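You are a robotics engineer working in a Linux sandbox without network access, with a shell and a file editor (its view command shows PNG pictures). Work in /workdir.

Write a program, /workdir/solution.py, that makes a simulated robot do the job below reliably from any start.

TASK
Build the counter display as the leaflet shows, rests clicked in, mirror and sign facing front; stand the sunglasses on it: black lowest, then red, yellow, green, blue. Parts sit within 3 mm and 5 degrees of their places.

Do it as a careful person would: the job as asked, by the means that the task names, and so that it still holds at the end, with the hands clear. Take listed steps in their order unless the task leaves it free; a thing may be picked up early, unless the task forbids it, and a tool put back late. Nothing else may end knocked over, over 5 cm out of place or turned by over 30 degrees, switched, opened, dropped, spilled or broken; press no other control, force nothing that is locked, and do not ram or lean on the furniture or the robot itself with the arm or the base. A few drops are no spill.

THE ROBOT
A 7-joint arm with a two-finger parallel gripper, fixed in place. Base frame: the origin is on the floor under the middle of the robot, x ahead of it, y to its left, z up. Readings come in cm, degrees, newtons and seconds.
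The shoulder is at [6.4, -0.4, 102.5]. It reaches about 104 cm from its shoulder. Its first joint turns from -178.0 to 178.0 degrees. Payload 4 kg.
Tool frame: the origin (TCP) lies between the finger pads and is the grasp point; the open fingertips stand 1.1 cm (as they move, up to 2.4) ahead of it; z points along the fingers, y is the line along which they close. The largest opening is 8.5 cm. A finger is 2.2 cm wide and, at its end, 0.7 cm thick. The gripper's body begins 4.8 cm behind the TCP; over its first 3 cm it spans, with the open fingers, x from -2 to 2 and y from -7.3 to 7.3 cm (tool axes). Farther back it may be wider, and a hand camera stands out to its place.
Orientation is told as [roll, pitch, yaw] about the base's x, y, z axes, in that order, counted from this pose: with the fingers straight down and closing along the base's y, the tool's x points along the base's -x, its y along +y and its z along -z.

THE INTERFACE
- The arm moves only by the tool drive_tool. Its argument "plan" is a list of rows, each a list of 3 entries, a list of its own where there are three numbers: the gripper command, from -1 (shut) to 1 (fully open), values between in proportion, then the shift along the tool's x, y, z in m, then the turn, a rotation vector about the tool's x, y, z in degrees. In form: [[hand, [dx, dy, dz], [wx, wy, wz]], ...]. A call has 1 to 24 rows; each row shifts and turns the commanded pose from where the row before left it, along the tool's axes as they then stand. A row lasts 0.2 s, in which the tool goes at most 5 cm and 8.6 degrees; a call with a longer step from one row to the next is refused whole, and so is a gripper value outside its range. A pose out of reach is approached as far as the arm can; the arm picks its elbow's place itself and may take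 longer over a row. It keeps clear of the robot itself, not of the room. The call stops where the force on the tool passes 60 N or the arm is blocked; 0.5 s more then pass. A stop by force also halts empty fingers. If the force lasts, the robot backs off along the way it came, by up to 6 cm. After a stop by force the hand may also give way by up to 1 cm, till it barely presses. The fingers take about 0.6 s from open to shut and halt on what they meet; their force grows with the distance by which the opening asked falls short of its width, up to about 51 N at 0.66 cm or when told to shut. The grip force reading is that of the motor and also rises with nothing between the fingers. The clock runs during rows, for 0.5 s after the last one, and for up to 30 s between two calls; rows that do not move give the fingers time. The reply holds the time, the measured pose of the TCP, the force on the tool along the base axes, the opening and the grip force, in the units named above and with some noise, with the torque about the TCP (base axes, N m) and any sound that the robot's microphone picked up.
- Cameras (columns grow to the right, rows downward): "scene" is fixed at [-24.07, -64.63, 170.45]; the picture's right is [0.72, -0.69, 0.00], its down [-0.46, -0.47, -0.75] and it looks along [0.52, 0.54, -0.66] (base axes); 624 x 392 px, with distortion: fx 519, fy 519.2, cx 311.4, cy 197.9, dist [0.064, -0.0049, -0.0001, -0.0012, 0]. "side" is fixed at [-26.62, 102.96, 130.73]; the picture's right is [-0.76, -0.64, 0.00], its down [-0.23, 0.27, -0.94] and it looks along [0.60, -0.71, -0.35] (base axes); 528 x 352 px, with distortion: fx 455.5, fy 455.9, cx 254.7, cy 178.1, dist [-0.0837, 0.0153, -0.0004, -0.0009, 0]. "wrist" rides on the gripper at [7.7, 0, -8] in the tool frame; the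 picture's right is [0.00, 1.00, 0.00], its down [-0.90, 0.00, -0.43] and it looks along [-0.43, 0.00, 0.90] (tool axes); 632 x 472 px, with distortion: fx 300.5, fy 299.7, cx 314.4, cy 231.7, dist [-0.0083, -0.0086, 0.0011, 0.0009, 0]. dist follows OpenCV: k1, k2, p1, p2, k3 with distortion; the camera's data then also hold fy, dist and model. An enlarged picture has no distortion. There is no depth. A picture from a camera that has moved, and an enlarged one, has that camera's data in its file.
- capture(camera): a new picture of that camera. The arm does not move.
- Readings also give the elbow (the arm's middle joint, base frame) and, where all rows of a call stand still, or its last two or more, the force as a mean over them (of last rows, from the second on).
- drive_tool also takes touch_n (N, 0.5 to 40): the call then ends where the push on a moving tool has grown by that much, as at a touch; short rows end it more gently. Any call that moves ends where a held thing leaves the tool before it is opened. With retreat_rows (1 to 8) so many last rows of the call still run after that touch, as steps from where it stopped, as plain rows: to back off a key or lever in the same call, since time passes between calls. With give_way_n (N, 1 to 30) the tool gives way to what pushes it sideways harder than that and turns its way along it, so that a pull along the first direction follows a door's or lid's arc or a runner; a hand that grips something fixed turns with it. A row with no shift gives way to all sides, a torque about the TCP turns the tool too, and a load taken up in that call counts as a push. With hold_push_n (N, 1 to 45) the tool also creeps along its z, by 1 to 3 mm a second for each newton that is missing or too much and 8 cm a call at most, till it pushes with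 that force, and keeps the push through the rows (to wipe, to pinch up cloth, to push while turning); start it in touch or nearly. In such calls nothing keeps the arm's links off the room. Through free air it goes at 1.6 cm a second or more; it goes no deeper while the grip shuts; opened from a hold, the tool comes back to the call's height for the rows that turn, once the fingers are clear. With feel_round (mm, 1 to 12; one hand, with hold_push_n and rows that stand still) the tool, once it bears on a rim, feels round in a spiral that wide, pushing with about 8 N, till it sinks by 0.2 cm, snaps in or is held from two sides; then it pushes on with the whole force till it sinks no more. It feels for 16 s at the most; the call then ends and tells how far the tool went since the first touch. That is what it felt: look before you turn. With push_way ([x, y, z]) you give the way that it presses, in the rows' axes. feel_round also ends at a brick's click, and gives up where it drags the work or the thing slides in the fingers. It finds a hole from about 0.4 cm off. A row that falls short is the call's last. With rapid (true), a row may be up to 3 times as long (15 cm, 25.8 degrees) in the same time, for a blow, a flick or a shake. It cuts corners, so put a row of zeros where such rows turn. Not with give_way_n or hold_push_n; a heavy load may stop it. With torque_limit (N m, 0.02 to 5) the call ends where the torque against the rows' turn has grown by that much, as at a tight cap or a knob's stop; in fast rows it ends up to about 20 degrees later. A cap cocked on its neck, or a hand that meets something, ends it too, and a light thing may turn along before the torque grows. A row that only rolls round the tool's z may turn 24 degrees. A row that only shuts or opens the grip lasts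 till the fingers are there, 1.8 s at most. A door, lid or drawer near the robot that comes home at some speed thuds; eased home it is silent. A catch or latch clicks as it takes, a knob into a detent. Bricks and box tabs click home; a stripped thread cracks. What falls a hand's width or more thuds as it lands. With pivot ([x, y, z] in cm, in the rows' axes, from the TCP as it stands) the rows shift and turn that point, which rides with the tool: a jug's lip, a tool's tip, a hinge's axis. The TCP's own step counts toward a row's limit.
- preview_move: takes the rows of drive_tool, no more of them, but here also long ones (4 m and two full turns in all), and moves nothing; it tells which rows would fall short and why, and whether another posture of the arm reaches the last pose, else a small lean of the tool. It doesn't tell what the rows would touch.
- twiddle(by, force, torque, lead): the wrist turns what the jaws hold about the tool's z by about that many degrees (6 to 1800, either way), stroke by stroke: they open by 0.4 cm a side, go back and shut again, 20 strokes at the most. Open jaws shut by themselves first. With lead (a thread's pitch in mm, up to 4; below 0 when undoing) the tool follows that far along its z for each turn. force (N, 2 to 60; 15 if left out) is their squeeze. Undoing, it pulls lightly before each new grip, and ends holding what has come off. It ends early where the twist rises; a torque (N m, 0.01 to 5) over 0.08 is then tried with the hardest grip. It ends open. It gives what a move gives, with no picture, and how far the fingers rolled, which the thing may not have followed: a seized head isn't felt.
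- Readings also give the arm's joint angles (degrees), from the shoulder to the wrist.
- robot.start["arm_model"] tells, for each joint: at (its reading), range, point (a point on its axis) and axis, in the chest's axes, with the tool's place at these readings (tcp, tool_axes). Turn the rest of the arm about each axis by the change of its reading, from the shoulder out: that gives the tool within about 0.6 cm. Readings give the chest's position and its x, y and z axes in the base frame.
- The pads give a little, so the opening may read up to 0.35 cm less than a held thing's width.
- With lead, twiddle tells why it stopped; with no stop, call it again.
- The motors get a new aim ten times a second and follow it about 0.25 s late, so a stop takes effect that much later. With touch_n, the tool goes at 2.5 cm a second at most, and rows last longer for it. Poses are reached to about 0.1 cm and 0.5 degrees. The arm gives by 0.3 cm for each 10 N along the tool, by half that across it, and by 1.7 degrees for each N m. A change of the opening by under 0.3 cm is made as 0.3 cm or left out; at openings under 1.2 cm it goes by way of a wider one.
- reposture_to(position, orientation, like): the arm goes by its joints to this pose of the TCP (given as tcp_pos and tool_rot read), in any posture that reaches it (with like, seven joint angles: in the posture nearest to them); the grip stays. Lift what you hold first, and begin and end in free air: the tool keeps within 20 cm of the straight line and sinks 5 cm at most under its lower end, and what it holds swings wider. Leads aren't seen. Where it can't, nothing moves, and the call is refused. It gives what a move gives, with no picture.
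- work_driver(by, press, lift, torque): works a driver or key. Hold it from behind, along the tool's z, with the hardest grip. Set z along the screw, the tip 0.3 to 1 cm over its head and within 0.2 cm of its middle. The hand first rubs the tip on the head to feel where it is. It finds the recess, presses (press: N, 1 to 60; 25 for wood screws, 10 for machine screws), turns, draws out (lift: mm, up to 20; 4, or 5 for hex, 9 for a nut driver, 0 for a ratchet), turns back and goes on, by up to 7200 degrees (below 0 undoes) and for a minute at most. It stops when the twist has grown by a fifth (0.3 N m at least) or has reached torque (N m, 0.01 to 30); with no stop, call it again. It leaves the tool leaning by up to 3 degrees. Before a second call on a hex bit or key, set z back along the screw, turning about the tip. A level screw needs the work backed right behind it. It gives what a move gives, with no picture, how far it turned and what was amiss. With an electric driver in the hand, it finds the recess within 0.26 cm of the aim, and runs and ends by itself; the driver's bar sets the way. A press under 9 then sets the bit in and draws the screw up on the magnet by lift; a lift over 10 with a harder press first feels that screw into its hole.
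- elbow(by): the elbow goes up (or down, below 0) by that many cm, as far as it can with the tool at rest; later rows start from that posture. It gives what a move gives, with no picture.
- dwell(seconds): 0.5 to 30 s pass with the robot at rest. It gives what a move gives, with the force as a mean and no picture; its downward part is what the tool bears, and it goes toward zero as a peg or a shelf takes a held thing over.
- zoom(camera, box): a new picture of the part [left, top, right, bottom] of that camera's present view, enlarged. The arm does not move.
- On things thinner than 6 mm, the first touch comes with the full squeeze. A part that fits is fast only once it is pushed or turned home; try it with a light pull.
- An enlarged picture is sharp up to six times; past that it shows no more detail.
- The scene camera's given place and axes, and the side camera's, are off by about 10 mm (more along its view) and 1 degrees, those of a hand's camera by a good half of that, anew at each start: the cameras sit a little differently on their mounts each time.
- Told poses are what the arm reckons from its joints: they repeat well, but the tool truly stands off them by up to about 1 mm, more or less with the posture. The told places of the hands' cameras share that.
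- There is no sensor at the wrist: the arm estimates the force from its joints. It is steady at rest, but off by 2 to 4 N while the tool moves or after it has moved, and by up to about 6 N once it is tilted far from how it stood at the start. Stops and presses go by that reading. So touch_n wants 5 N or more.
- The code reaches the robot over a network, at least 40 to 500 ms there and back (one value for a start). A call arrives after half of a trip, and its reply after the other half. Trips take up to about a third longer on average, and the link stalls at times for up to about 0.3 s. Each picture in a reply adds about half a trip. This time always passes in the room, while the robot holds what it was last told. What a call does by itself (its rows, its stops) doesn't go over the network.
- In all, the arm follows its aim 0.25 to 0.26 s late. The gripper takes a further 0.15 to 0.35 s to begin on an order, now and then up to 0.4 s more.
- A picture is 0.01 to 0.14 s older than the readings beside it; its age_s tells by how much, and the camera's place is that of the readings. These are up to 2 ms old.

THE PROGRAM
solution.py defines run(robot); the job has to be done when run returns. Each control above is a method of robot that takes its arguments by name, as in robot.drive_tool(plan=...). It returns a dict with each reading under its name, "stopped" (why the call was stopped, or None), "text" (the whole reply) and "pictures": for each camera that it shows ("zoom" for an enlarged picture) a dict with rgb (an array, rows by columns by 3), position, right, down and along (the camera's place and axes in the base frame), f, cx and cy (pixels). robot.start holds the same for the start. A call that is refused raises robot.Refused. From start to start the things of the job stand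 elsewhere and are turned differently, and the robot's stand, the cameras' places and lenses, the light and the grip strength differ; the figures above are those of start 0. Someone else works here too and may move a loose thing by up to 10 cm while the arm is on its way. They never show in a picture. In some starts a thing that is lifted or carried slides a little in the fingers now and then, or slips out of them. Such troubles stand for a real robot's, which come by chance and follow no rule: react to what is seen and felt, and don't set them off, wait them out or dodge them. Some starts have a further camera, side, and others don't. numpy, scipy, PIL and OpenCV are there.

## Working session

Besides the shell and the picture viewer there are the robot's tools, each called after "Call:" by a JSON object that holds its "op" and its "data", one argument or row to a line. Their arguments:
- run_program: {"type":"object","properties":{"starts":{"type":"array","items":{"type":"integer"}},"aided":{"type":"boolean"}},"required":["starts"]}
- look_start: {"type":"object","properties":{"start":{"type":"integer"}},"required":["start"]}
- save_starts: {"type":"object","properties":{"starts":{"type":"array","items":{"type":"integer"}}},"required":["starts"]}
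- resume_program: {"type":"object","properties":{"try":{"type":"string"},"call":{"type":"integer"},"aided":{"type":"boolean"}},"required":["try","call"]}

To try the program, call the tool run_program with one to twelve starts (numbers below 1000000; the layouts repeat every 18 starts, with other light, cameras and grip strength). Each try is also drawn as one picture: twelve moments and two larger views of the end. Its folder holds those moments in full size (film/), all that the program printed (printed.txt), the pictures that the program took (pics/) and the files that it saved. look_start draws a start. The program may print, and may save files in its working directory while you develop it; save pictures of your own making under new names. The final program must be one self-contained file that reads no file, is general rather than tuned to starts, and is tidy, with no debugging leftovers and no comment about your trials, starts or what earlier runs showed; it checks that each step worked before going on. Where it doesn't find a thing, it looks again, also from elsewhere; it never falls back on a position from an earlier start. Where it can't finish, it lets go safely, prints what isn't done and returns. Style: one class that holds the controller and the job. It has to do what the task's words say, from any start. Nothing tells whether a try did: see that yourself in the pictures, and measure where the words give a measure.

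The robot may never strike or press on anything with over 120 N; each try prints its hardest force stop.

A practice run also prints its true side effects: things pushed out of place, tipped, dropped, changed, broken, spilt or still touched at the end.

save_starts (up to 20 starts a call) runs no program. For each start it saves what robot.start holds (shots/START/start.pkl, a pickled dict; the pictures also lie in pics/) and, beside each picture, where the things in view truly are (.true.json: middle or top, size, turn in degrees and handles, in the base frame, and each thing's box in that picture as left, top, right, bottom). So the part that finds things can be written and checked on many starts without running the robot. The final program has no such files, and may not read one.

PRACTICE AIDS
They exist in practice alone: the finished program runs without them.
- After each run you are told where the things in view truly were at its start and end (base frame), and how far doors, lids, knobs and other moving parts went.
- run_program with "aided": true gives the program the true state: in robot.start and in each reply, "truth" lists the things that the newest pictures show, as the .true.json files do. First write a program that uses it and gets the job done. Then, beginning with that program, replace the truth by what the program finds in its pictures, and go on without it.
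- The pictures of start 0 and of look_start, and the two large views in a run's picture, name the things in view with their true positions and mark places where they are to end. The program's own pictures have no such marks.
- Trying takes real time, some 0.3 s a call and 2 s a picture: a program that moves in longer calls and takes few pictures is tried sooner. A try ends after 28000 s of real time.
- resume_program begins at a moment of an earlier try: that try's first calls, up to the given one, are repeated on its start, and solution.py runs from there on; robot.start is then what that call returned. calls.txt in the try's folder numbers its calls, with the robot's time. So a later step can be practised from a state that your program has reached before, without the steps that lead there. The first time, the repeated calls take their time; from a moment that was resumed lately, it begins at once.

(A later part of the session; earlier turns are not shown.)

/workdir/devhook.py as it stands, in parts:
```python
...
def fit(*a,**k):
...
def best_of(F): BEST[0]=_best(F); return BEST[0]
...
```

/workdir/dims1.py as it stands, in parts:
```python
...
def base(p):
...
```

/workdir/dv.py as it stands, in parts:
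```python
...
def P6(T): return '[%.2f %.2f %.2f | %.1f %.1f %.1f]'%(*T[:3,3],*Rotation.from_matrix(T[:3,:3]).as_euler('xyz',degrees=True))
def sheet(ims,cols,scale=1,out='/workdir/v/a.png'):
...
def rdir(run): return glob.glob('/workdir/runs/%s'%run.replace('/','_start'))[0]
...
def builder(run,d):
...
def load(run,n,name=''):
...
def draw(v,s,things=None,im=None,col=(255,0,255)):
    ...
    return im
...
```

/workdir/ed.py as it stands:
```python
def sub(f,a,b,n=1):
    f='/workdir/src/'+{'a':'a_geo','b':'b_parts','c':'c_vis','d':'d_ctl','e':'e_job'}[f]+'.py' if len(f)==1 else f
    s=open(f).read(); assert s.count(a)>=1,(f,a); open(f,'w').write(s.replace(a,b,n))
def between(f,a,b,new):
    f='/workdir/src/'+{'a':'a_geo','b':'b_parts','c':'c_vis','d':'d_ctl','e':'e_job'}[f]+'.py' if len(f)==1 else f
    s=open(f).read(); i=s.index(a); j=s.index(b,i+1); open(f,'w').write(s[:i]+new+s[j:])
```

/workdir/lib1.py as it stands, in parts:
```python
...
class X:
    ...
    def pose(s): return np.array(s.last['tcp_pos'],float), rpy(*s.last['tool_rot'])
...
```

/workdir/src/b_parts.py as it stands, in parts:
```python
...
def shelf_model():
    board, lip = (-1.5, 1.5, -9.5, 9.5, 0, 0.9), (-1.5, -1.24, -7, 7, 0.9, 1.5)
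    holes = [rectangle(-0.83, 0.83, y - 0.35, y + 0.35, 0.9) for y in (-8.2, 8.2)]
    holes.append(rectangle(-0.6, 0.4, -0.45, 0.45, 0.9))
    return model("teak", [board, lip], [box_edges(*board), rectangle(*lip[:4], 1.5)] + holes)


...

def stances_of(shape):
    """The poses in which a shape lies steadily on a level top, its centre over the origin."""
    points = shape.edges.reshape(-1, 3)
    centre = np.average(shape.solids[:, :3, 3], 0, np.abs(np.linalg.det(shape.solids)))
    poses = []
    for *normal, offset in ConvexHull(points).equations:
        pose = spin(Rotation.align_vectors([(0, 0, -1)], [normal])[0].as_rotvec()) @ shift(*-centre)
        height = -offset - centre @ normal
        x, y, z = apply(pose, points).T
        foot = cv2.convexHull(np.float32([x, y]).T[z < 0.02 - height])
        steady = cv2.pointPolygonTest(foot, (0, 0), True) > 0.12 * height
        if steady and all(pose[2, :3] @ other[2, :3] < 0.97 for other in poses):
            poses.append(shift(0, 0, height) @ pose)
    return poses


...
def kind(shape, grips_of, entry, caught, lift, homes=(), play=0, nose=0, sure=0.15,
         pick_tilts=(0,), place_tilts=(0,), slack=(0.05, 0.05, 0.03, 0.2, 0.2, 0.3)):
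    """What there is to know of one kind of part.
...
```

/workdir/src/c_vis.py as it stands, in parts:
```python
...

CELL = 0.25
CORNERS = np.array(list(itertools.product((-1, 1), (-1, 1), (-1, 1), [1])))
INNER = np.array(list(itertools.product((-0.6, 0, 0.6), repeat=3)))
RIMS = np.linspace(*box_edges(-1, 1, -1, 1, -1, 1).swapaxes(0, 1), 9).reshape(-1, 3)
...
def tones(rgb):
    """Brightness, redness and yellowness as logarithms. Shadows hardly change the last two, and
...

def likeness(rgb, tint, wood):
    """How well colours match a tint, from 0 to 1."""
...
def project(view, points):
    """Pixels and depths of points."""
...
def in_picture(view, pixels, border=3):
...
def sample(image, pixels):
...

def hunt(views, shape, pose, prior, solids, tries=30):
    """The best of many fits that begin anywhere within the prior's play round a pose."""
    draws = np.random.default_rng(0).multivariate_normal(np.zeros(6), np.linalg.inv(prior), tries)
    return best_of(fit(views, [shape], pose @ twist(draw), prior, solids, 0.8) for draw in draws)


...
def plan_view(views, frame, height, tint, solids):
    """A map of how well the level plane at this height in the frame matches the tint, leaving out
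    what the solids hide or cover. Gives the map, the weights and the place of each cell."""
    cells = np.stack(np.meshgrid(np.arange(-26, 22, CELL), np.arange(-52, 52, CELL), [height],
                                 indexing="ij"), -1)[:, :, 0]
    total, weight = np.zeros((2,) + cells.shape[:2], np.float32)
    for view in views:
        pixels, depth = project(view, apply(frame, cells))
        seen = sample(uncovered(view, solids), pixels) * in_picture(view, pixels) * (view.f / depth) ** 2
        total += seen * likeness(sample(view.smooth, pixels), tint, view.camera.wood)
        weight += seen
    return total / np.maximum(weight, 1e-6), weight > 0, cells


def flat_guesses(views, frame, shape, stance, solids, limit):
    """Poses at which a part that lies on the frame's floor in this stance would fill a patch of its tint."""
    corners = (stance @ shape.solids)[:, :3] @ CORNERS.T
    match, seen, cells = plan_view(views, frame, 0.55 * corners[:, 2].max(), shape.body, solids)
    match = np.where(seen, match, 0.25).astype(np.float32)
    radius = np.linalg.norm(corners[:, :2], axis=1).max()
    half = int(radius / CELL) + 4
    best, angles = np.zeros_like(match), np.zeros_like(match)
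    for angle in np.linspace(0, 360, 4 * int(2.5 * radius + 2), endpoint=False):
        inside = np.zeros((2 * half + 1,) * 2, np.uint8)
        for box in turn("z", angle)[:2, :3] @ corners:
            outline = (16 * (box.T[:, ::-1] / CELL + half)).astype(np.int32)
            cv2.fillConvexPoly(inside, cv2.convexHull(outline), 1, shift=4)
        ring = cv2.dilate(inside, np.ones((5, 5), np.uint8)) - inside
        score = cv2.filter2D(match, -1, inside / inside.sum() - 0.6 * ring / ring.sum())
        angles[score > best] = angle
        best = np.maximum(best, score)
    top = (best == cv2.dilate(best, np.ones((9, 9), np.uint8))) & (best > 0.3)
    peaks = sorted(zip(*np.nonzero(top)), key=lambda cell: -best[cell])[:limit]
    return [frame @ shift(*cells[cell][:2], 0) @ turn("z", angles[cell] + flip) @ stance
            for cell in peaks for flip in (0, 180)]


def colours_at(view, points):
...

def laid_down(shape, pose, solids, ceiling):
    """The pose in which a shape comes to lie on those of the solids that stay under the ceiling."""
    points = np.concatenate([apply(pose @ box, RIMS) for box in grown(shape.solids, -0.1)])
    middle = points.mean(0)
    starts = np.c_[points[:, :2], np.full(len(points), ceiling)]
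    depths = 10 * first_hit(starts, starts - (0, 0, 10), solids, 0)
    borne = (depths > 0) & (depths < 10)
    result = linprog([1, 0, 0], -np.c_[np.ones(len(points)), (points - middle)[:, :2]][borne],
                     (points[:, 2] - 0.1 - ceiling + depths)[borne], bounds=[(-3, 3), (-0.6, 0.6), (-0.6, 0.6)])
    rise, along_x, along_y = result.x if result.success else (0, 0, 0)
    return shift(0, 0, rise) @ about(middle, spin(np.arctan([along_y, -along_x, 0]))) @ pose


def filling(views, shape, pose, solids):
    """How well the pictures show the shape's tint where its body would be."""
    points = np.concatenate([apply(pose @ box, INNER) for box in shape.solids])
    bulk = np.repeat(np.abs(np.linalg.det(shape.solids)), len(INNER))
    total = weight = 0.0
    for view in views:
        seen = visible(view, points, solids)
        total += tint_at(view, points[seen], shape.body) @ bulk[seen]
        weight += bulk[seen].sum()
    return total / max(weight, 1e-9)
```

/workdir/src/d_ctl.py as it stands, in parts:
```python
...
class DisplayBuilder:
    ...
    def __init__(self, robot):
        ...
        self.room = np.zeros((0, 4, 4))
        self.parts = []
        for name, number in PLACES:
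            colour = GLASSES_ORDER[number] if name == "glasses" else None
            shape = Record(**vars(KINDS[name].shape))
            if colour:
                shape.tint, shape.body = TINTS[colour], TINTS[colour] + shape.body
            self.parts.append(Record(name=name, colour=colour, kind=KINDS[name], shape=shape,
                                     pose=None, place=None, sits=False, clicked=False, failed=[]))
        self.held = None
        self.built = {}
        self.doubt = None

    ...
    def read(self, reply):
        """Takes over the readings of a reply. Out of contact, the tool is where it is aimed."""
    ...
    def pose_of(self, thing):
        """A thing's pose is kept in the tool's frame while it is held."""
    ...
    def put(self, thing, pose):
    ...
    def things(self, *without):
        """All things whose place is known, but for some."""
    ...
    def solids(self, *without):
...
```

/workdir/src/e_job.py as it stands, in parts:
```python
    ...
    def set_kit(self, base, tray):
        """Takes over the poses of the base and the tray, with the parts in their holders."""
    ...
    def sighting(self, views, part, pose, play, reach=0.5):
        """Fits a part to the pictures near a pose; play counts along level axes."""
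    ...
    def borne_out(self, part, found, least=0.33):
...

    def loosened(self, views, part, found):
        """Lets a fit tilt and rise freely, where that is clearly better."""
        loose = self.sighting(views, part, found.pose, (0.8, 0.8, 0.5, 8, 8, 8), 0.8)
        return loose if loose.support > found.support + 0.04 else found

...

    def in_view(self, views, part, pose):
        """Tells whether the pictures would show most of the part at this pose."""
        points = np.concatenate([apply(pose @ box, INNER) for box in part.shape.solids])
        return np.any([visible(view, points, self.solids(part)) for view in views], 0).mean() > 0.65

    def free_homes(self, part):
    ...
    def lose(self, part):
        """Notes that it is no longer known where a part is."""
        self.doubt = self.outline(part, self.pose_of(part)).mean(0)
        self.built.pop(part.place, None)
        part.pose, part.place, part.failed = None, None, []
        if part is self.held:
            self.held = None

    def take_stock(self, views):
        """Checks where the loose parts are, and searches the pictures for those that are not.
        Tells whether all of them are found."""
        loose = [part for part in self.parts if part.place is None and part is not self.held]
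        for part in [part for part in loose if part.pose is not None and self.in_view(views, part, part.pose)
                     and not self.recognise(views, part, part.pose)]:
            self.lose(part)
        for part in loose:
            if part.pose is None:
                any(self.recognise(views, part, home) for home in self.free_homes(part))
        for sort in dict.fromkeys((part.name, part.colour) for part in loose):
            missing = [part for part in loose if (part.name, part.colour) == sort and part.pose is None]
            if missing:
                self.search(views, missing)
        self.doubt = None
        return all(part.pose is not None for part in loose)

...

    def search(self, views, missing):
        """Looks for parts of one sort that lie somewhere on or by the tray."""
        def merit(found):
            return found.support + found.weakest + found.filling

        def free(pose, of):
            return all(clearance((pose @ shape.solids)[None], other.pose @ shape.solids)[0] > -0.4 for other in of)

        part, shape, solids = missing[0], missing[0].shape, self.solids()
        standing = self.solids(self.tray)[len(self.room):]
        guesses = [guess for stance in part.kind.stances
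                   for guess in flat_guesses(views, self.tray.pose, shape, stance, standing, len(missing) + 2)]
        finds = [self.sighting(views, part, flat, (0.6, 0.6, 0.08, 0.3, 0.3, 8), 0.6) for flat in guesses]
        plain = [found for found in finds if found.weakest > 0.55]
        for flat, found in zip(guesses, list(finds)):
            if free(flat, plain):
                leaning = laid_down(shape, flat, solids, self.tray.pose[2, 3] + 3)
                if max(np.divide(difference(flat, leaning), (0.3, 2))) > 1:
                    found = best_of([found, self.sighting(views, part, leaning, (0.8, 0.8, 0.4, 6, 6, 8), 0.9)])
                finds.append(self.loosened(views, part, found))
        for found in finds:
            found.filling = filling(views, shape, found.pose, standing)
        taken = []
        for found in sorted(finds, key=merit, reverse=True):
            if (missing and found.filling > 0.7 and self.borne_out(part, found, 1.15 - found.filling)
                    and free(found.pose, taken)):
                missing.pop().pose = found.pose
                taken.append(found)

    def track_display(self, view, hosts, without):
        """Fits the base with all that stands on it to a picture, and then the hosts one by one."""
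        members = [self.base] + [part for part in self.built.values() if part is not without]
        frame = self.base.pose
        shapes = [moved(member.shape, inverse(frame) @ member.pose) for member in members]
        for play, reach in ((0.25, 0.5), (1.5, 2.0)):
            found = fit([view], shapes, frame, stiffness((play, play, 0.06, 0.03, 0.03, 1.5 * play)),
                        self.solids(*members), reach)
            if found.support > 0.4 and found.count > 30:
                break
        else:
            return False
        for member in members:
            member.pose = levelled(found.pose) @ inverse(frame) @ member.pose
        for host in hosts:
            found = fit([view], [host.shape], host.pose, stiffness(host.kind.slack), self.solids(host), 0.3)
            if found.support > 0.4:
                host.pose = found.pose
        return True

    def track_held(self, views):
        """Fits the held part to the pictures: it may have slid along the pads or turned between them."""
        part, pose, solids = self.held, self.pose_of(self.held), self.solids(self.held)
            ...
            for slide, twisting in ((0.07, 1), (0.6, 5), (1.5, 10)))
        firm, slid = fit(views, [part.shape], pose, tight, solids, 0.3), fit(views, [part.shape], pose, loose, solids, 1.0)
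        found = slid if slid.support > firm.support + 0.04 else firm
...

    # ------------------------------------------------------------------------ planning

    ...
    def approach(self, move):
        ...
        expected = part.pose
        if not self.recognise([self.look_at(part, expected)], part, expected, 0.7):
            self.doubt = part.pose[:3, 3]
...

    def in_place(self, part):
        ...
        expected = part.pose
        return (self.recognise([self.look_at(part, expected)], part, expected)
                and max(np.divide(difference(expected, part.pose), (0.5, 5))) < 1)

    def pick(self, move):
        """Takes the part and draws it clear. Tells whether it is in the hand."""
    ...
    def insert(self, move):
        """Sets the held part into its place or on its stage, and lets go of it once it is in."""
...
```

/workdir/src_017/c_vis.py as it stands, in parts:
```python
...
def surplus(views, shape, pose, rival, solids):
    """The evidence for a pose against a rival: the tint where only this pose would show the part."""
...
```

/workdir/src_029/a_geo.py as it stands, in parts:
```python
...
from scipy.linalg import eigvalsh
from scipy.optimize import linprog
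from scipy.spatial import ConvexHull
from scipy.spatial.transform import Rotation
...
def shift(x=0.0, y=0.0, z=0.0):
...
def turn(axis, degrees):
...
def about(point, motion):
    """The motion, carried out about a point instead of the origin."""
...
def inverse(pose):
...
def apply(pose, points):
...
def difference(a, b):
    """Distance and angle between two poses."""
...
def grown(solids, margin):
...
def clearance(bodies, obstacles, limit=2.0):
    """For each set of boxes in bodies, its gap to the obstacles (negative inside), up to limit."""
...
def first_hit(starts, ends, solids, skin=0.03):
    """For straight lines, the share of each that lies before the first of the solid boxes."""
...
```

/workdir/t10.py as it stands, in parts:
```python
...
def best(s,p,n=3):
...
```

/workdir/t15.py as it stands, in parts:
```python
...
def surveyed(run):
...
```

View /workdir/v/a.png

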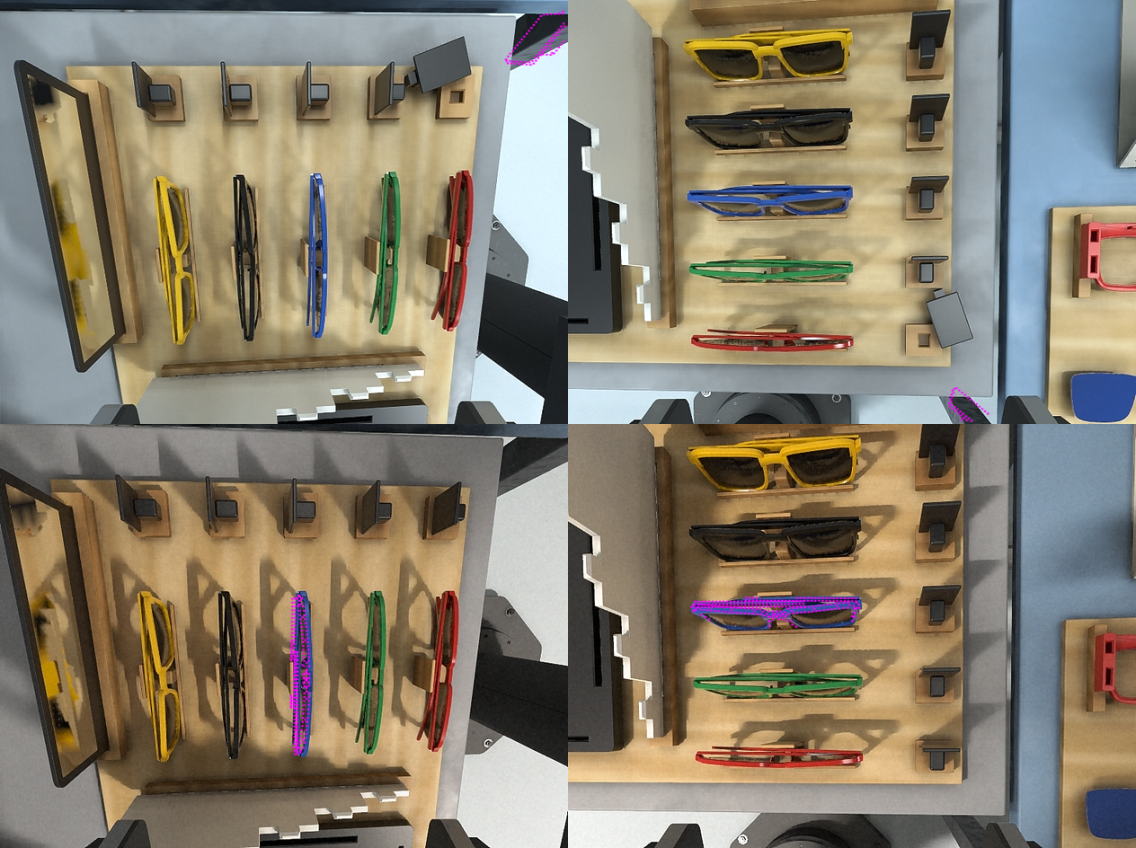

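```bash
cd /workdir && cat > /tmp/e.py <<'E'
from ed import *
between('c','def laid_down','def filling','''def surplus(view, tint, solids):
    """For a coarse grid of pixels: how much better they match the tint than is usual for the known
    solid behind them, and the depth of that solid."""
    match = likeness(view.smooth[::COARSE, ::COARSE], tint, view.camera.wood)
    pixels = COARSE * np.indices(match.shape).reshape(2, -1).T[:, ::-1]
    ends = apply(view.pose, np.c_[(pixels - view.centre) / view.f, np.ones(len(pixels))])
    depths = np.array([first_hit(view.pose[:3, 3], ends, solid[None]) for solid in [*solids, *view.robot]])
    owner, depth = depths.argmin(0).reshape(match.shape), depths.min(0).reshape(match.shape)
    gain = np.zeros_like(match)
    for index in np.unique(owner[np.isfinite(depth)]):
        own = (owner == index) & np.isfinite(depth)
        gain[own] = match[own] - max(match[own].mean(), 0.5)
    return np.dstack([gain, np.minimum(depth, 1e3)]).astype(np.float32)


def skin_of(shape, count, random):
    """Points spread evenly over a shape's faces, with the faces' normals."""
    faces = [(box, axis, side) for box in shape.solids for axis in range(3) for side in (-1, 1)]
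    areas = np.array([abs(np.linalg.det(box)) / np.linalg.norm(box[:3, axis]) for box, axis, _ in faces])
    points, normals = [], []
    for index in np.searchsorted(np.cumsum(areas) / areas.sum(), (np.arange(count) + 0.5) / count):
        box, axis, side = faces[index]
        points.append(apply(box, np.insert(random.uniform(-1, 1, 2), axis, side)))
        normals.append(side * box[:3, axis] / np.linalg.norm(box[:3, axis]))
    return np.array(points), np.array(normals)


def loose_guesses(views, frame, shape, solids, limit):
    """Poses, at any height and slant, at which a shape would cover patches of its tint that the
    known solids don't account for. Random first guesses are improved by random steps."""
    def gains(view, known, points):
        pixels, depth = project(view, points)
        gain, behind = np.moveaxis(sample(known, pixels / COARSE), -1, 0)
        return gain * (depth < behind + 0.3) * in_picture(view, pixels)

    def scores(poses):
        axes = poses[:, :3, :3].swapaxes(1, 2)
        points, facing, total = skin @ axes + poses[:, None, :3, 3], normals @ axes, 0
        for view, known in zip(views, maps):
            rays = view.pose[:3, 3] - points
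            area = np.maximum((rays * facing).sum(-1), 0) / np.linalg.norm(rays, axis=-1)
            total += (area * gains(view, known, points)).sum(1)
        return total

    def placed(places, turns):
        poses = np.tile(np.eye(4), (len(places), 1, 1))
        poses[:, :3, 3], poses[:, :3, :3] = places, Rotation.from_rotvec(turns).as_matrix()
        return poses

    random = np.random.default_rng(0)
    maps = [surplus(view, shape.body, solids) for view in views]
    skin, normals = skin_of(shape, 120, random)
    middle = (skin.min(0) + skin.max(0)) / 2
    skin -= middle
    spots = apply(frame, random.uniform((-20, -44, 0), (18, 44, 22), (1000, 400, 3)))
    merit = sum(gains(view, known, spots) for view, known in zip(views, maps))
    spots = spots.reshape(-1, 3)[np.argsort(-merit.ravel())[:500]].repeat(16, 0)
    poses = placed(spots, Rotation.random(len(spots), 0).as_rotvec())
    arms = np.sqrt(skin.var(0).sum() - skin.var(0))
    for size, kept in zip(np.geomspace(1.0, 0.1, 24), np.geomspace(80, 12, 24).astype(int)):
        poses = poses[np.argsort(-scores(poses))[:kept]]
        steps = random.normal(0, size, (kept * 30, 6)) * (random.random((kept * 30, 6)) < 0.5)
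        steps[::30] = 0
        trials = poses.repeat(30, 0) @ placed(steps[:, :3], steps[:, 3:] / arms)
        poses = trials[30 * np.arange(kept) + scores(trials).reshape(kept, 30).argmax(1)]
    flips = [np.eye(4)] + [turn(axis, 180) for axis in "xyz"]
    return [pose @ flip @ shift(*-middle) for pose in poses[np.argsort(-scores(poses))[:limit]] for flip in flips]


''')
sub('c','CELL = 0.25\n','CELL = 0.25\nCOARSE = 4\n')
sub('a','from scipy.optimize import linprog\n','')
sub('c','np.arange(-26, 22, CELL), np.arange(-52, 52, CELL)','np.arange(-24, 22, CELL), np.arange(-50, 50, CELL)')
sub('c','''    top = (best == cv2.dilate(best, np.ones((9, 9), np.uint8))) & (best > 0.3)
''','''    best[(cells[..., 0] < -20) | (np.abs(cells[..., 1]) > 43)] = 0
    top = (best == cv2.dilate(best, np.ones((9, 9), np.uint8))) & (best > 0.3)
''')
E
python3 /tmp/e.py; cat > t16.py <<'E'
exec(open('/workdir/dv.py').read())
import time
def case(run,ns,pick,limit=3):
    V=[load(run,n) for n in ns]; s=builder(run,V[-1].d)
    for v in V: v.camera=s.wrist; v.pose=v.told@s.wrist.mount
    p=[p for p in s.parts if pick(p)][0]; p.pose=None
    t=time.time(); G=loose_guesses(V,s.tray.pose,p.shape,s.solids(),limit); t1=time.time()
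    F=[s.sighting(V,p,g,(0.8,0.8,0.8,8,8,8),0.8) for g in G]
    for f in F: f.filling=filling(V,p.shape,f.pose,s.solids(s.tray)[len(s.room):])
    print(run,p.name,'%.1fs %.1fs'%(t1-t,time.time()-t1),*['%.2f'%f.support for f in F])
    f=best_of(F); print('    ',P6(inverse(s.tray.pose)@f.pose),'%.2f/%.2f fill %.2f'%(f.support,f.weakest,f.filling))
    p.pose=f.pose
    return draw(V[0],s,[p])
if 't16' in sys.argv[0]:
  ims=[case('032/18',(33,34,35),lambda p:p.pose is None),
     case('029/3',(84,85,86),lambda p:p.pose is None),
     case('030/2',(1,2,3),lambda p:p.pose is None),
     case('032/29',(57,58,59),lambda p:p.name=='rest' and p.place is None),
     case('032/18',range(36,42),lambda p:p.pose is None)]
  sheet(ims,3,.8)
E
python3 t16.py; grep -l "left the tool" runs/0[12]*/log.txt
```

```text
032/18 shelf 1.9s 1.3s 0.56 0.56 0.62 0.50 0.54 0.56 0.62 0.45 0.60 0.56 0.62 0.50
     [1.44 1.16 6.00 | 27.8 -7.6 7.3] 0.60/0.57 fill 0.92
029/3 glasses 1.9s 1.1s 0.01 0.01 0.01 0.01 0.01 0.01 0.01 0.01 0.01 0.01 0.01 0.01
     [26.83 -12.39 6.65 | -137.0 45.5 54.2] 0.01/0.00 fill 0.97
030/2 rest 1.9s 0.6s 0.47 0.48 0.79 0.77 0.46 0.48 0.80 0.76 0.47 0.48 0.80 0.78
     [7.43 -32.01 -0.59 | -4.6 -54.9 104.8] 0.80/0.75 fill 0.98
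032/29 rest 1.9s 0.5s 0.80 0.69 0.28 0.28 0.49 0.50 0.80 0.66 0.48 0.50 0.80 0.53
     [-11.15 -39.36 1.07 | -17.6 -88.7 35.9] 0.80/0.78 fill 1.00
032/18 shelf 3.3s 0.9s 0.71 0.77 0.75 0.65 0.74 0.68 0.76 0.51 0.68 0.70 0.74 0.63
     [1.56 0.73 6.60 | -153.1 3.7 13.0] 0.70/0.69 fill 0.94
runs/015_start0/log.txt
runs/017_start3/log.txt
runs/019_start3/log.txt
runs/019_start8/log.txt
runs/029_start13/log.txt
runs/029_start3/log.txt
runs/029_start8/log.txt
```

```bash
cd /workdir && cat > /tmp/e.py <<'E'
from ed import *
sub('c','''    gain = np.zeros_like(match)
    for index in np.unique(owner[np.isfinite(depth)]):
        own = (owner == index) & np.isfinite(depth)
        gain[own] = match[own] - max(match[own].mean(), 0.5)
''','''    span = int(6 * view.f / np.median(depth[np.isfinite(depth)]) / COARSE)
    broad = cv2.morphologyEx(match, cv2.MORPH_OPEN, np.ones((span, span), np.uint8))
    gain = np.zeros_like(match)
    for index in np.unique(owner[np.isfinite(depth)]):
        own = (owner == index) & np.isfinite(depth)
        gain[own] = match[own] - np.maximum(broad[own], max(match[own].mean(), 0.5))
''')
sub('c','''how much better they match the tint than is usual for the known
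    solid behind them, and the depth of that solid."""''','''how much better they match the tint than their surroundings and
    the known solid behind them do, and the depth of that solid."""''')
sub('c','def loose_guesses(views, frame, shape, solids, limit):\n    """Poses, at any height and slant, at which a shape would cover patches of its tint that the\n    known solids don\'t account for. Random first guesses are improved by random steps."""',
 'def loose_guess(views, frame, shape, solids):\n    """The pose, at any height and slant, at which a shape would best cover a patch of its tint that\n    the known solids don\'t account for. Random first guesses are improved by random steps."""')
sub('c','''    merit = sum(gains(view, known, spots) for view, known in zip(views, maps))
''','''    merit = sum(gains(view, surplus(view, shape.tint, solids), spots) for view in views)
''')
sub('c','''    flips = [np.eye(4)] + [turn(axis, 180) for axis in "xyz"]
    return [pose @ flip @ shift(*-middle) for pose in poses[np.argsort(-scores(poses))[:limit]] for flip in flips]
''','''    return poses[np.argmax(scores(poses))] @ shift(*-middle)


def flipped(shape, pose):
    """A pose, and those in which the shape is turned over about one of its axes."""
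    middle = shape.solids[0, :3, 3] if len(shape.solids) < 3 else np.average(shape.solids[:, :3, 3], 0)
    return [pose] + [pose @ about(middle, turn(axis, 180)) for axis in "zyx"]
''')
sub('c','''    middle = shape.solids[0, :3, 3] if len(shape.solids) < 3 else np.average(shape.solids[:, :3, 3], 0)
    return [pose] + [pose @ about(middle, turn(axis, 180)) for axis in "zyx"]''','''    return [pose] + [pose @ about(centre_of(shape), turn(axis, 180)) for axis in "zyx"]''')
sub('b','''def stances_of(shape):''','''def centre_of(shape):
    return np.average(shape.solids[:, :3, 3], 0, np.abs(np.linalg.det(shape.solids)))


def stances_of(shape):''')
sub('b','''    points = shape.edges.reshape(-1, 3)
    centre = np.average(shape.solids[:, :3, 3], 0, np.abs(np.linalg.det(shape.solids)))
    poses = []
''','''    points, centre, poses = shape.edges.reshape(-1, 3), centre_of(shape), []
''')
sub('b','y + 0.35, 0.9) for y in (-8.2, 8.2)]','y + 0.35, z) for y in (-8.2, 8.2) for z in (0, 0.9)]')
sub('c','''def hunt(''','''def evidence(found):
    """Ranks fits that show different edges of a shape: each edge point counts for or against."""
    return (found.support + found.weakest / 2 - 0.4) * found.count


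def hunt(''')
between('e','    def loosened(','    def in_view','''    def refit(self, views, part, pose, reach=0.5):
        """Fits a part that stands or lies near a pose. A shelf may be the other way round."""
        tilt = 1.5 if part.name in ("glasses", "mirror", "sign") else 0.5
        ways = 1 if part.name != "shelf" else 2 if pose[2, 2] > 0.995 else 4
        return max((self.sighting(views, part, guess, (0.4, 0.4, 0.08, 0.5, tilt, 3), reach)
                    for guess in flipped(part.shape, pose)[:ways]), key=evidence)

    def recognise(self, views, part, poses, reach=0.5, least=0.33):
        """Takes the part to be near one of these poses if the pictures bear that out."""
        finds = [self.refit(views, part, pose, reach) for pose in poses]
        finds = [found for found in finds if self.borne_out(part, found, least)]
        if finds:
            part.pose = best_of(finds).pose
        return bool(finds)

''')
sub('e','not self.recognise(views, part, part.pose)]','not self.recognise(views, part, [part.pose], least=0.4)]')
sub('e','any(self.recognise(views, part, home) for home in self.free_homes(part))','self.recognise(views, part, self.free_homes(part), least=0.45)')
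sub('e','expected)], part, expected, 0.7)','expected)], part, [expected], 0.7)')
sub('e','expected)], part, expected)','expected)], part, [expected])')
sub('e','part.pose, part.place, part.failed = None, None, []','part.last, part.pose, part.place, part.failed = self.pose_of(part), None, None, []')
sub('d','pose=None, place=None, sits','pose=None, last=None, place=None, sits')
between('e','    def search(self','    def track_display','''    def search(self, views, missing):
        """Looks for parts of one sort that lie on or by the tray, or lean somewhere."""
        part, shape, frame = missing[0], missing[0].shape, self.tray.pose
        standing, tried = self.solids(self.tray)[len(self.room):], np.zeros((0, 4, 4))
        finds = [self.sighting(views, part, guess, (0.6, 0.6, 0.08, 0.3, 0.3, 8), 0.6) for stance in part.kind.stances
                 for guess in flat_guesses(views, frame, shape, stance, standing, len(missing) + 3)]
        for _ in range(5):
            slanting = loose_guess(views, frame, shape, np.concatenate([self.solids(), tried]))
            tried = np.concatenate([tried, grown(slanting @ shape.solids, 0.5)])
            finds += [self.sighting(views, part, guess, (0.6, 0.6, 0.6, 6, 6, 6), 0.8)
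                      for guess in flipped(shape, slanting)]
            for found in sorted(finds, key=evidence, reverse=True):
                if self.credible(views, part, found, standing):
                    self.adopt(views, missing.pop(), found)
                    if not missing:
                        return
            finds = []

    def credible(self, views, part, found, standing):
        """Tells whether a fit shows a part that isn't known yet."""
        others = [other.pose @ other.shape.solids for other in self.things(self.tray, self.base, self.held)
                  if other.place is None or other.name == part.name]
        filled = filling(views, part.shape, found.pose, standing)
        return (filled > 0.7 and self.borne_out(part, found, 1.15 - filled)
                and clearance((found.pose @ part.shape.solids)[None], np.concatenate(others + [self.room]))[0] > -0.4)

    def adopt(self, views, part, found):
        """Takes over a find, tilted and raised where that is clearly better. The sign has the same
        outline all ways round, so it is taken to have turned as little as it can."""
        loose = self.sighting(views, part, found.pose, (0.8, 0.8, 0.5, 8, 8, 8), 0.8)
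        part.pose = (loose if loose.support > found.support + 0.05 else found).pose
        if part.name == "sign" and part.last is not None:
            part.pose = min(flipped(part.shape, part.pose), key=lambda pose: difference(pose, part.last)[1])

''')
between('e','        firm, slid = fit(','    # ------------------------------------------------------------------------ planning','''        found = fit(views, [part.shape], pose, tight, solids, 0.3)
        slid = fit(views, [part.shape], pose, loose, solids, 1.0)
        if slid.support > found.support + 0.04:
            found = slid
        if found.support < 0.4:
            far = hunt(views, part.shape, pose, wide, solids)
            if far.support > found.support + 0.15 and self.borne_out(part, far, 0.5):
                found = far
        if found.support < 0.3 or found.count < 20:
            return False
        self.put(part, found.pose)
        return True

''')
E
python3 /tmp/e.py; cat > t17.py <<'E'
exec(open('/workdir/dv.py').read())
import time
def truth(s,p,T):
    e=p.shape.edges.reshape(-1,3); c=apply(p.pose,(e.min(0)+e.max(0))/2)
    T=[t for t in T if p.name in t['name'] and (p.colour or '') in t['name']]
    if not T: return ''
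    t=min(T,key=lambda t:np.linalg.norm(t['centre']-c))
    return 'TRUE%s y%.0f t%d'%((t['centre']-c).round(2),t['yaw'],t['tilt']) if np.linalg.norm(t['centre']-c)<3 or p.name!='rest' else ''
def stock(run,ns,pick=lambda p:False,survey=False):
    V=[load(run,n) for n in ns]
    s=builder(run,pickle.load(open(sorted(glob.glob(rdir(run)+'/s_*.pkl'),key=lambda f:int(f.split('s_')[-1][:-4]))[0],'rb')) if survey else V[-1].d)
    for v in V: v.camera=s.wrist; v.pose=v.told@s.wrist.mount
    if survey:
        for p in s.parts: p.pose=None
        s.set_kit(s.base.pose,s.tray.pose)
    for p in s.parts:
        if pick(p): p.pose=None
    old=[p.pose for p in s.parts]; t=time.time(); r=s.take_stock(V); print(run,r,'%.0fs'%(time.time()-t)); ch=[]
    for p,o in zip(s.parts,old):
        if p.pose is None: print('   none',p.name,p.colour); continue
        if o is None or difference(o,p.pose)[0]>.6:
            q=inverse(s.tray.pose)@p.pose; ch.append(p); tr=truth(s,p,sum([v.d['truth'] for v in V],[]))
            if survey and p.name in('shelf','glasses') and q[2,2]>.99 and q[0,0]>.99 and 'y-90' in tr and abs(q[2,3])<.15: continue
            f=s.sighting(V,p,p.pose,(.1,.1,.1,1,1,1),.2); print('  ',p.name,p.colour or '',q[:3,3],'x',q[:3,0],'up',q[2,:3],'%.2f/%.2f'%(f.support,f.weakest),tr)
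    return s,V,ch
if 't17' in sys.argv[0]:
    stock('032/18',(33,34,35)); stock('032/18',range(36,42)); stock('029/3',(84,85,86)); stock('030/2',(1,2,3))
    for n in (28,29,22,25): stock('032/%d'%n,range(2,8),survey=True)
E
python3 t17.py; for r in 029_start8 029_start13 032_start18; do grep -A7 -m1 "left the tool" runs/$r/log.txt | cut -c1-130; done
```

```text
032/18 True 5s
   shelf  [1.39 0.84 6.51] x [-0.95 -0.02 -0.32] up [-0.32  0.46 -0.83] 0.60/0.41 TRUE[-0.22 -0.38  0.74] y-79 t27
032/18 True 9s
   shelf  [1.28 0.5  7.06] x [-0.95 -0.04 -0.3 ] up [-0.3   0.42 -0.86] 0.73/0.51 TRUE[-0.11 -0.    0.2 ] y-79 t27
029/3 True 6s
   glasses yellow [  9.25 -25.34   1.24] x [-0.12 -0.    0.99] up [ 0.99  0.01 -0.12] 0.59/0.51 TRUE[-0.02  0.02 -0.21] y-95 t100
030/2 True 6s
   rest  [  7.97 -35.4    1.79] x [-0.14  0.56  0.82] up [ 0.82  0.04 -0.57] 0.77/0.73 
032/28 True 12s
   shelf  [-3.62 28.    0.23] x [ 0.99  0.   -0.15] up [-0.15  0.    0.99] 0.82/0.77 TRUE[ 0.15 -0.09 -0.28] y-90 t0
   shelf  [-16.61  22.2   -0.01] x [-1.    0.06 -0.01] up [-0.01  0.    1.  ] 0.81/0.78 TRUE[ 0.16 -0.08 -0.05] y86 t0
032/29 True 31s
   shelf  [-3.63 28.    0.27] x [ 0.99  0.   -0.16] up [-0.16 -0.    0.99] 0.79/0.68 TRUE[-0.01  0.17 -0.3 ] y-90 t0
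   shelf  [ 7.88 34.    0.03] x [-1.   -0.02 -0.  ] up [-0.  0.  1.] 0.86/0.85 TRUE[-0.    0.18 -0.07] y91 t0
   rest  [15.68  8.72  3.64] x [ 0.88 -0.29 -0.37] up [-0.37 -0.76 -0.53] 0.32/0.23 
032/22 True 17s
   rest  [ -5.11 -34.48   1.01] x [-0.  0.  1.] up [ 1. -0.  0.] 0.83/0.80 
032/25 True 11s
   shelf  [-15.81  30.19   0.02] x [-1.    0.02  0.  ] up [0. 0. 1.] 0.79/0.74 TRUE[ 0.08 -0.02 -0.03] y89 t0
   shelf  [ 9.56 28.49  0.08] x [1.   0.01 0.  ] up [ 0. -0.  1.] 0.82/0.79 TRUE[ 0.12 -0.05 -0.09] y-89 t0
   shelf  [ 3.69 30.09  0.05] x [ 1.   -0.05 -0.  ] up [-0. -0.  1.] 0.86/0.85 TRUE[ 0.09 -0.04 -0.06] y-93 t0
   ! t266.9 [57.31, 36.57, 79.04] [0.0, -0.6, -1.4] w 1.92 ['stopped in row 5: the held thing left the tool; the commanded pose is
   picked True w 1.92 F [ 0.  -0.6 -1.4]
   v42 t270 c195 q [ 13  52  19  44 -15  86 -90] w 0.0
   disp True 0.74 739 [-0.00 0.01 0.00 | 0.0 0.0 0.1] TRUE[-0.05 -0.01 -0.05] y-90 t0 TRUE[ 0.04 -0.03 -0.03] y-90 t0
   far scene 0.77 808 [ 0.01 -0.07 -0.04]
   far side 0.68 708 [-0.09 -0.09 -0.03]
   held False 0.08/0.03 0.08/0.05 645 [0.00 0.00 0.00 | 0.0 0.0 -0.0] slid [-0.13 -1.26 -0.10 | 11.8 0.6 -1.8] TRUE[-4.74 -0.02 -6
   v43 t279 c201 q [ -5  42  10  59 -30  80 -73] w 3.0
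   ! t224.7 [67.3, 33.16, 90.63] [0.3, 0.7, 0.0] w 0.0 ['stopped in row 5: the held thing left the tool; the commanded pose is now
   v27 t230 c123 q [ 20  41   8  61 -27  69 -98] w 3.0
   v28 t233 c125 q [  71   35   35   90    6   38 -140] w 3.0
   v29 t235 c127 q [  52   59   26   28   -4   91 -127] w 3.0
STOCK True 3 v29
  stock shelf  [5.18 27.87 0.07 | -0.1 -0.1 -0.8] TRUE[-0.1  -0.08 -0.07] y-91 t0
MOVE t235 c127 shelf 1 from [5.18 27.87 0.07 | -0.1 -0.1 -0.8] grip 3 [0.   0.   0.34] dir [ 0.    0.17 -0.98] cam [-0. -1. -0.] t
   v30 t241 c129 q [  26   70   12   27  -21   80 -110] w 4.6
   ! t140.1 [40.73, 21.76, 88.78] [1.9, 3.6, 0.5] w 0.0 ['heard: thud', 'stopped in row 8: the held thing left the tool; the comma
   v18 t145 c79 q [ 26  10  22 111 -30  61 -80] w 3.01
   ! t148.0 [29.2, 25.69, 96.01] [1.9, 1.3, -0.4] w 3.01 ['out of reach, approached as far as the arm can: row 7 (row 7: joint 7 a
   v19 t148 c81 q [ 118    7   54  127   28   42 -174] w 3.01
   v20 t150 c83 q [  78   39   39   77   -4   83 -132] w 3.01
STOCK True 3 v20
  stock shelf  [-9.84 20.30 0.79 | -4.7 -1.4 2.3] TRUE[-0.06 -0.01 -0.01] y-88 t5
MOVE t150 c83 shelf 0 from [-9.84 20.30 0.79 | -4.7 -1.4 2.3] grip 3.0 [0.   0.   0.15] dir [ 0.  0. -1.] cam [-0. -1.  0.] tilts 
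```

```bash
cd /workdir && cat > t.py <<'E'
exec(open('/workdir/t15.py').read())
s,V=surveyed('032/29'); p=[p for p in s.parts if p.name=='rest' and p.pose[2,2]<.95][0]; p.pose=None
standing=s.solids(s.tray)[len(s.room):]
for k,st in enumerate(p.kind.stances):
    print(k,st[2,:3],[ (inverse(s.tray.pose)@g)[:2,3].round(1) for g in flat_guesses(V,s.tray.pose,p.shape,st,standing,4)[::2]])
T=s.tray.pose@shift(-11.2,-39.4,1)@turn('z',18)@turn('y',-90)
f=s.sighting(V,p,T,(.6,.6,.08,.3,.3,8),.6); print(f.support,f.weakest,filling(V,p.shape,f.pose,standing),P6(inverse(s.tray.pose)@f.pose))
for v in (V[0],V[2]): print(tones(colours_at(v,apply(f.pose,[(1,0,2),(1,1,3.5)])))-v.camera.wood, tones(colours_at(v,apply(s.tray.pose,[(-5,-43,-.9),(-19.5,-30,-.9)])))-v.camera.wood)
V=[load('032/18',n) for n in (33,34,35)]; s=builder('032/18',V[-1].d)
for v in V: v.camera=s.wrist; v.pose=v.told@s.wrist.mount
p=[p for p in s.parts if p.pose is None][0]
g=loose_guess(V,s.tray.pose,p.shape,s.solids()); print(P6(inverse(s.tray.pose)@g))
for q in flipped(p.shape,g):
  for r in (-30,-15,0,15,30):
    f=s.sighting(V,p,q@about(centre_of(p.shape),turn('y',r)),(.6,.6,.6,6,6,6),.8); Q=inverse(s.tray.pose)@f.pose
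    print(r,Q[:3,3],Q[2,:3],'%.2f/%.2f %d ev%.0f'%(f.support,f.weakest,f.count,evidence(f)))
E
python3 t.py
```

```text
0 [0.43 0.9  0.  ] [array([17.1, 10.9]), array([-14.5, -40.6]), array([18.9, -0.3]), array([-20.1,  13.4])]
1 [-1.  0.  0.] [array([-11.2, -39.5]), array([19. ,  3.4]), array([17.7, 34.1]), array([20.1, 10.2])]
2 [ 0.43 -0.9   0.  ] [array([17.4, 10.6]), array([-11.1, -39.7]), array([18.9,  3.1]), array([-20.1,  17.1])]
3 [ 0.8   0.   -0.59] [array([-11.3, -39.3]), array([17.8, -1. ]), array([16.4,  7.6]), array([17.8,  3.8])]
4 [1. 0. 0.] [array([-11.2, -39.5]), array([19. ,  3.4]), array([17.7, 34.1]), array([20.1, 10.2])]
0.8163125268212481 0.8100759811706222 0.6663592097751498 [-11.14 -39.33 1.01 | -167.4 -90.0 -173.6]
[[-0.52 -0.02 -0.32]
 [-0.56 -0.03 -0.31]] [[ 0.15 -0.01 -0.33]
 [ 0.09 -0.   -0.34]]
[[-0.1  -0.   -0.32]
 [-0.2  -0.01 -0.32]] [[ 0.15 -0.   -0.34]
 [ 0.01 -0.   -0.33]]
[1.71 1.14 5.79 | 29.5 -23.7 -3.9]
-30 [1.79 1.32 5.93] [0.63 0.47 0.62] 0.45/0.32 628 ev128
-15 [1.8  1.38 5.54] [0.37 0.47 0.8 ] 0.51/0.33 661 ev184
0 [1.65 1.27 5.79] [0.28 0.46 0.84] 0.54/0.36 678 ev219
15 [1.38 1.14 6.03] [0.01 0.46 0.89] 0.69/0.67 750 ev471
30 [1.38 1.14 6.03] [0.01 0.46 0.89] 0.70/0.67 750 ev475
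-30 [1.38 1.15 5.98] [ 0.05 -0.46  0.89] 0.53/0.44 638 ev221
-15 [1.38 1.14 6.06] [-0.1  -0.46  0.88] 0.54/0.36 644 ev204
0 [1.63 1.26 5.79] [-0.3  -0.45  0.84] 0.50/0.38 717 ev205
15 [1.63 1.23 6.11] [-0.48 -0.46  0.75] 0.44/0.36 713 ev157
30 [1.59 1.03 6.41] [-0.68 -0.46  0.56] 0.35/0.31 759 ev77
-30 [1.21 0.78 6.63] [-0.5   0.46 -0.73] 0.49/0.32 543 ev138
-15 [1.33 0.83 6.55] [-0.36  0.46 -0.81] 0.57/0.41 579 ev215
0 [1.39 0.84 6.51] [-0.32  0.46 -0.83] 0.61/0.40 579 ev236
15 [1.44 0.72 6.85] [-0.02  0.46 -0.89] 0.71/0.70 514 ev342
30 [1.45 0.72 6.84] [ 0.    0.46 -0.89] 0.71/0.70 512 ev339
-30 [1.45 0.72 6.83] [ 0.02 -0.46 -0.89] 0.67/0.63 611 ev357
-15 [1.43 0.72 6.85] [ 0.05 -0.46 -0.89] 0.66/0.59 614 ev342
0 [1.4  0.83 6.51] [ 0.32 -0.45 -0.83] 0.55/0.39 545 ev187
15 [1.17 0.8  6.76] [ 0.53 -0.47 -0.71] 0.55/0.34 544 ev176
30 [1.18 0.79 6.69] [ 0.54 -0.46 -0.7 ] 0.52/0.33 475 ev133
```

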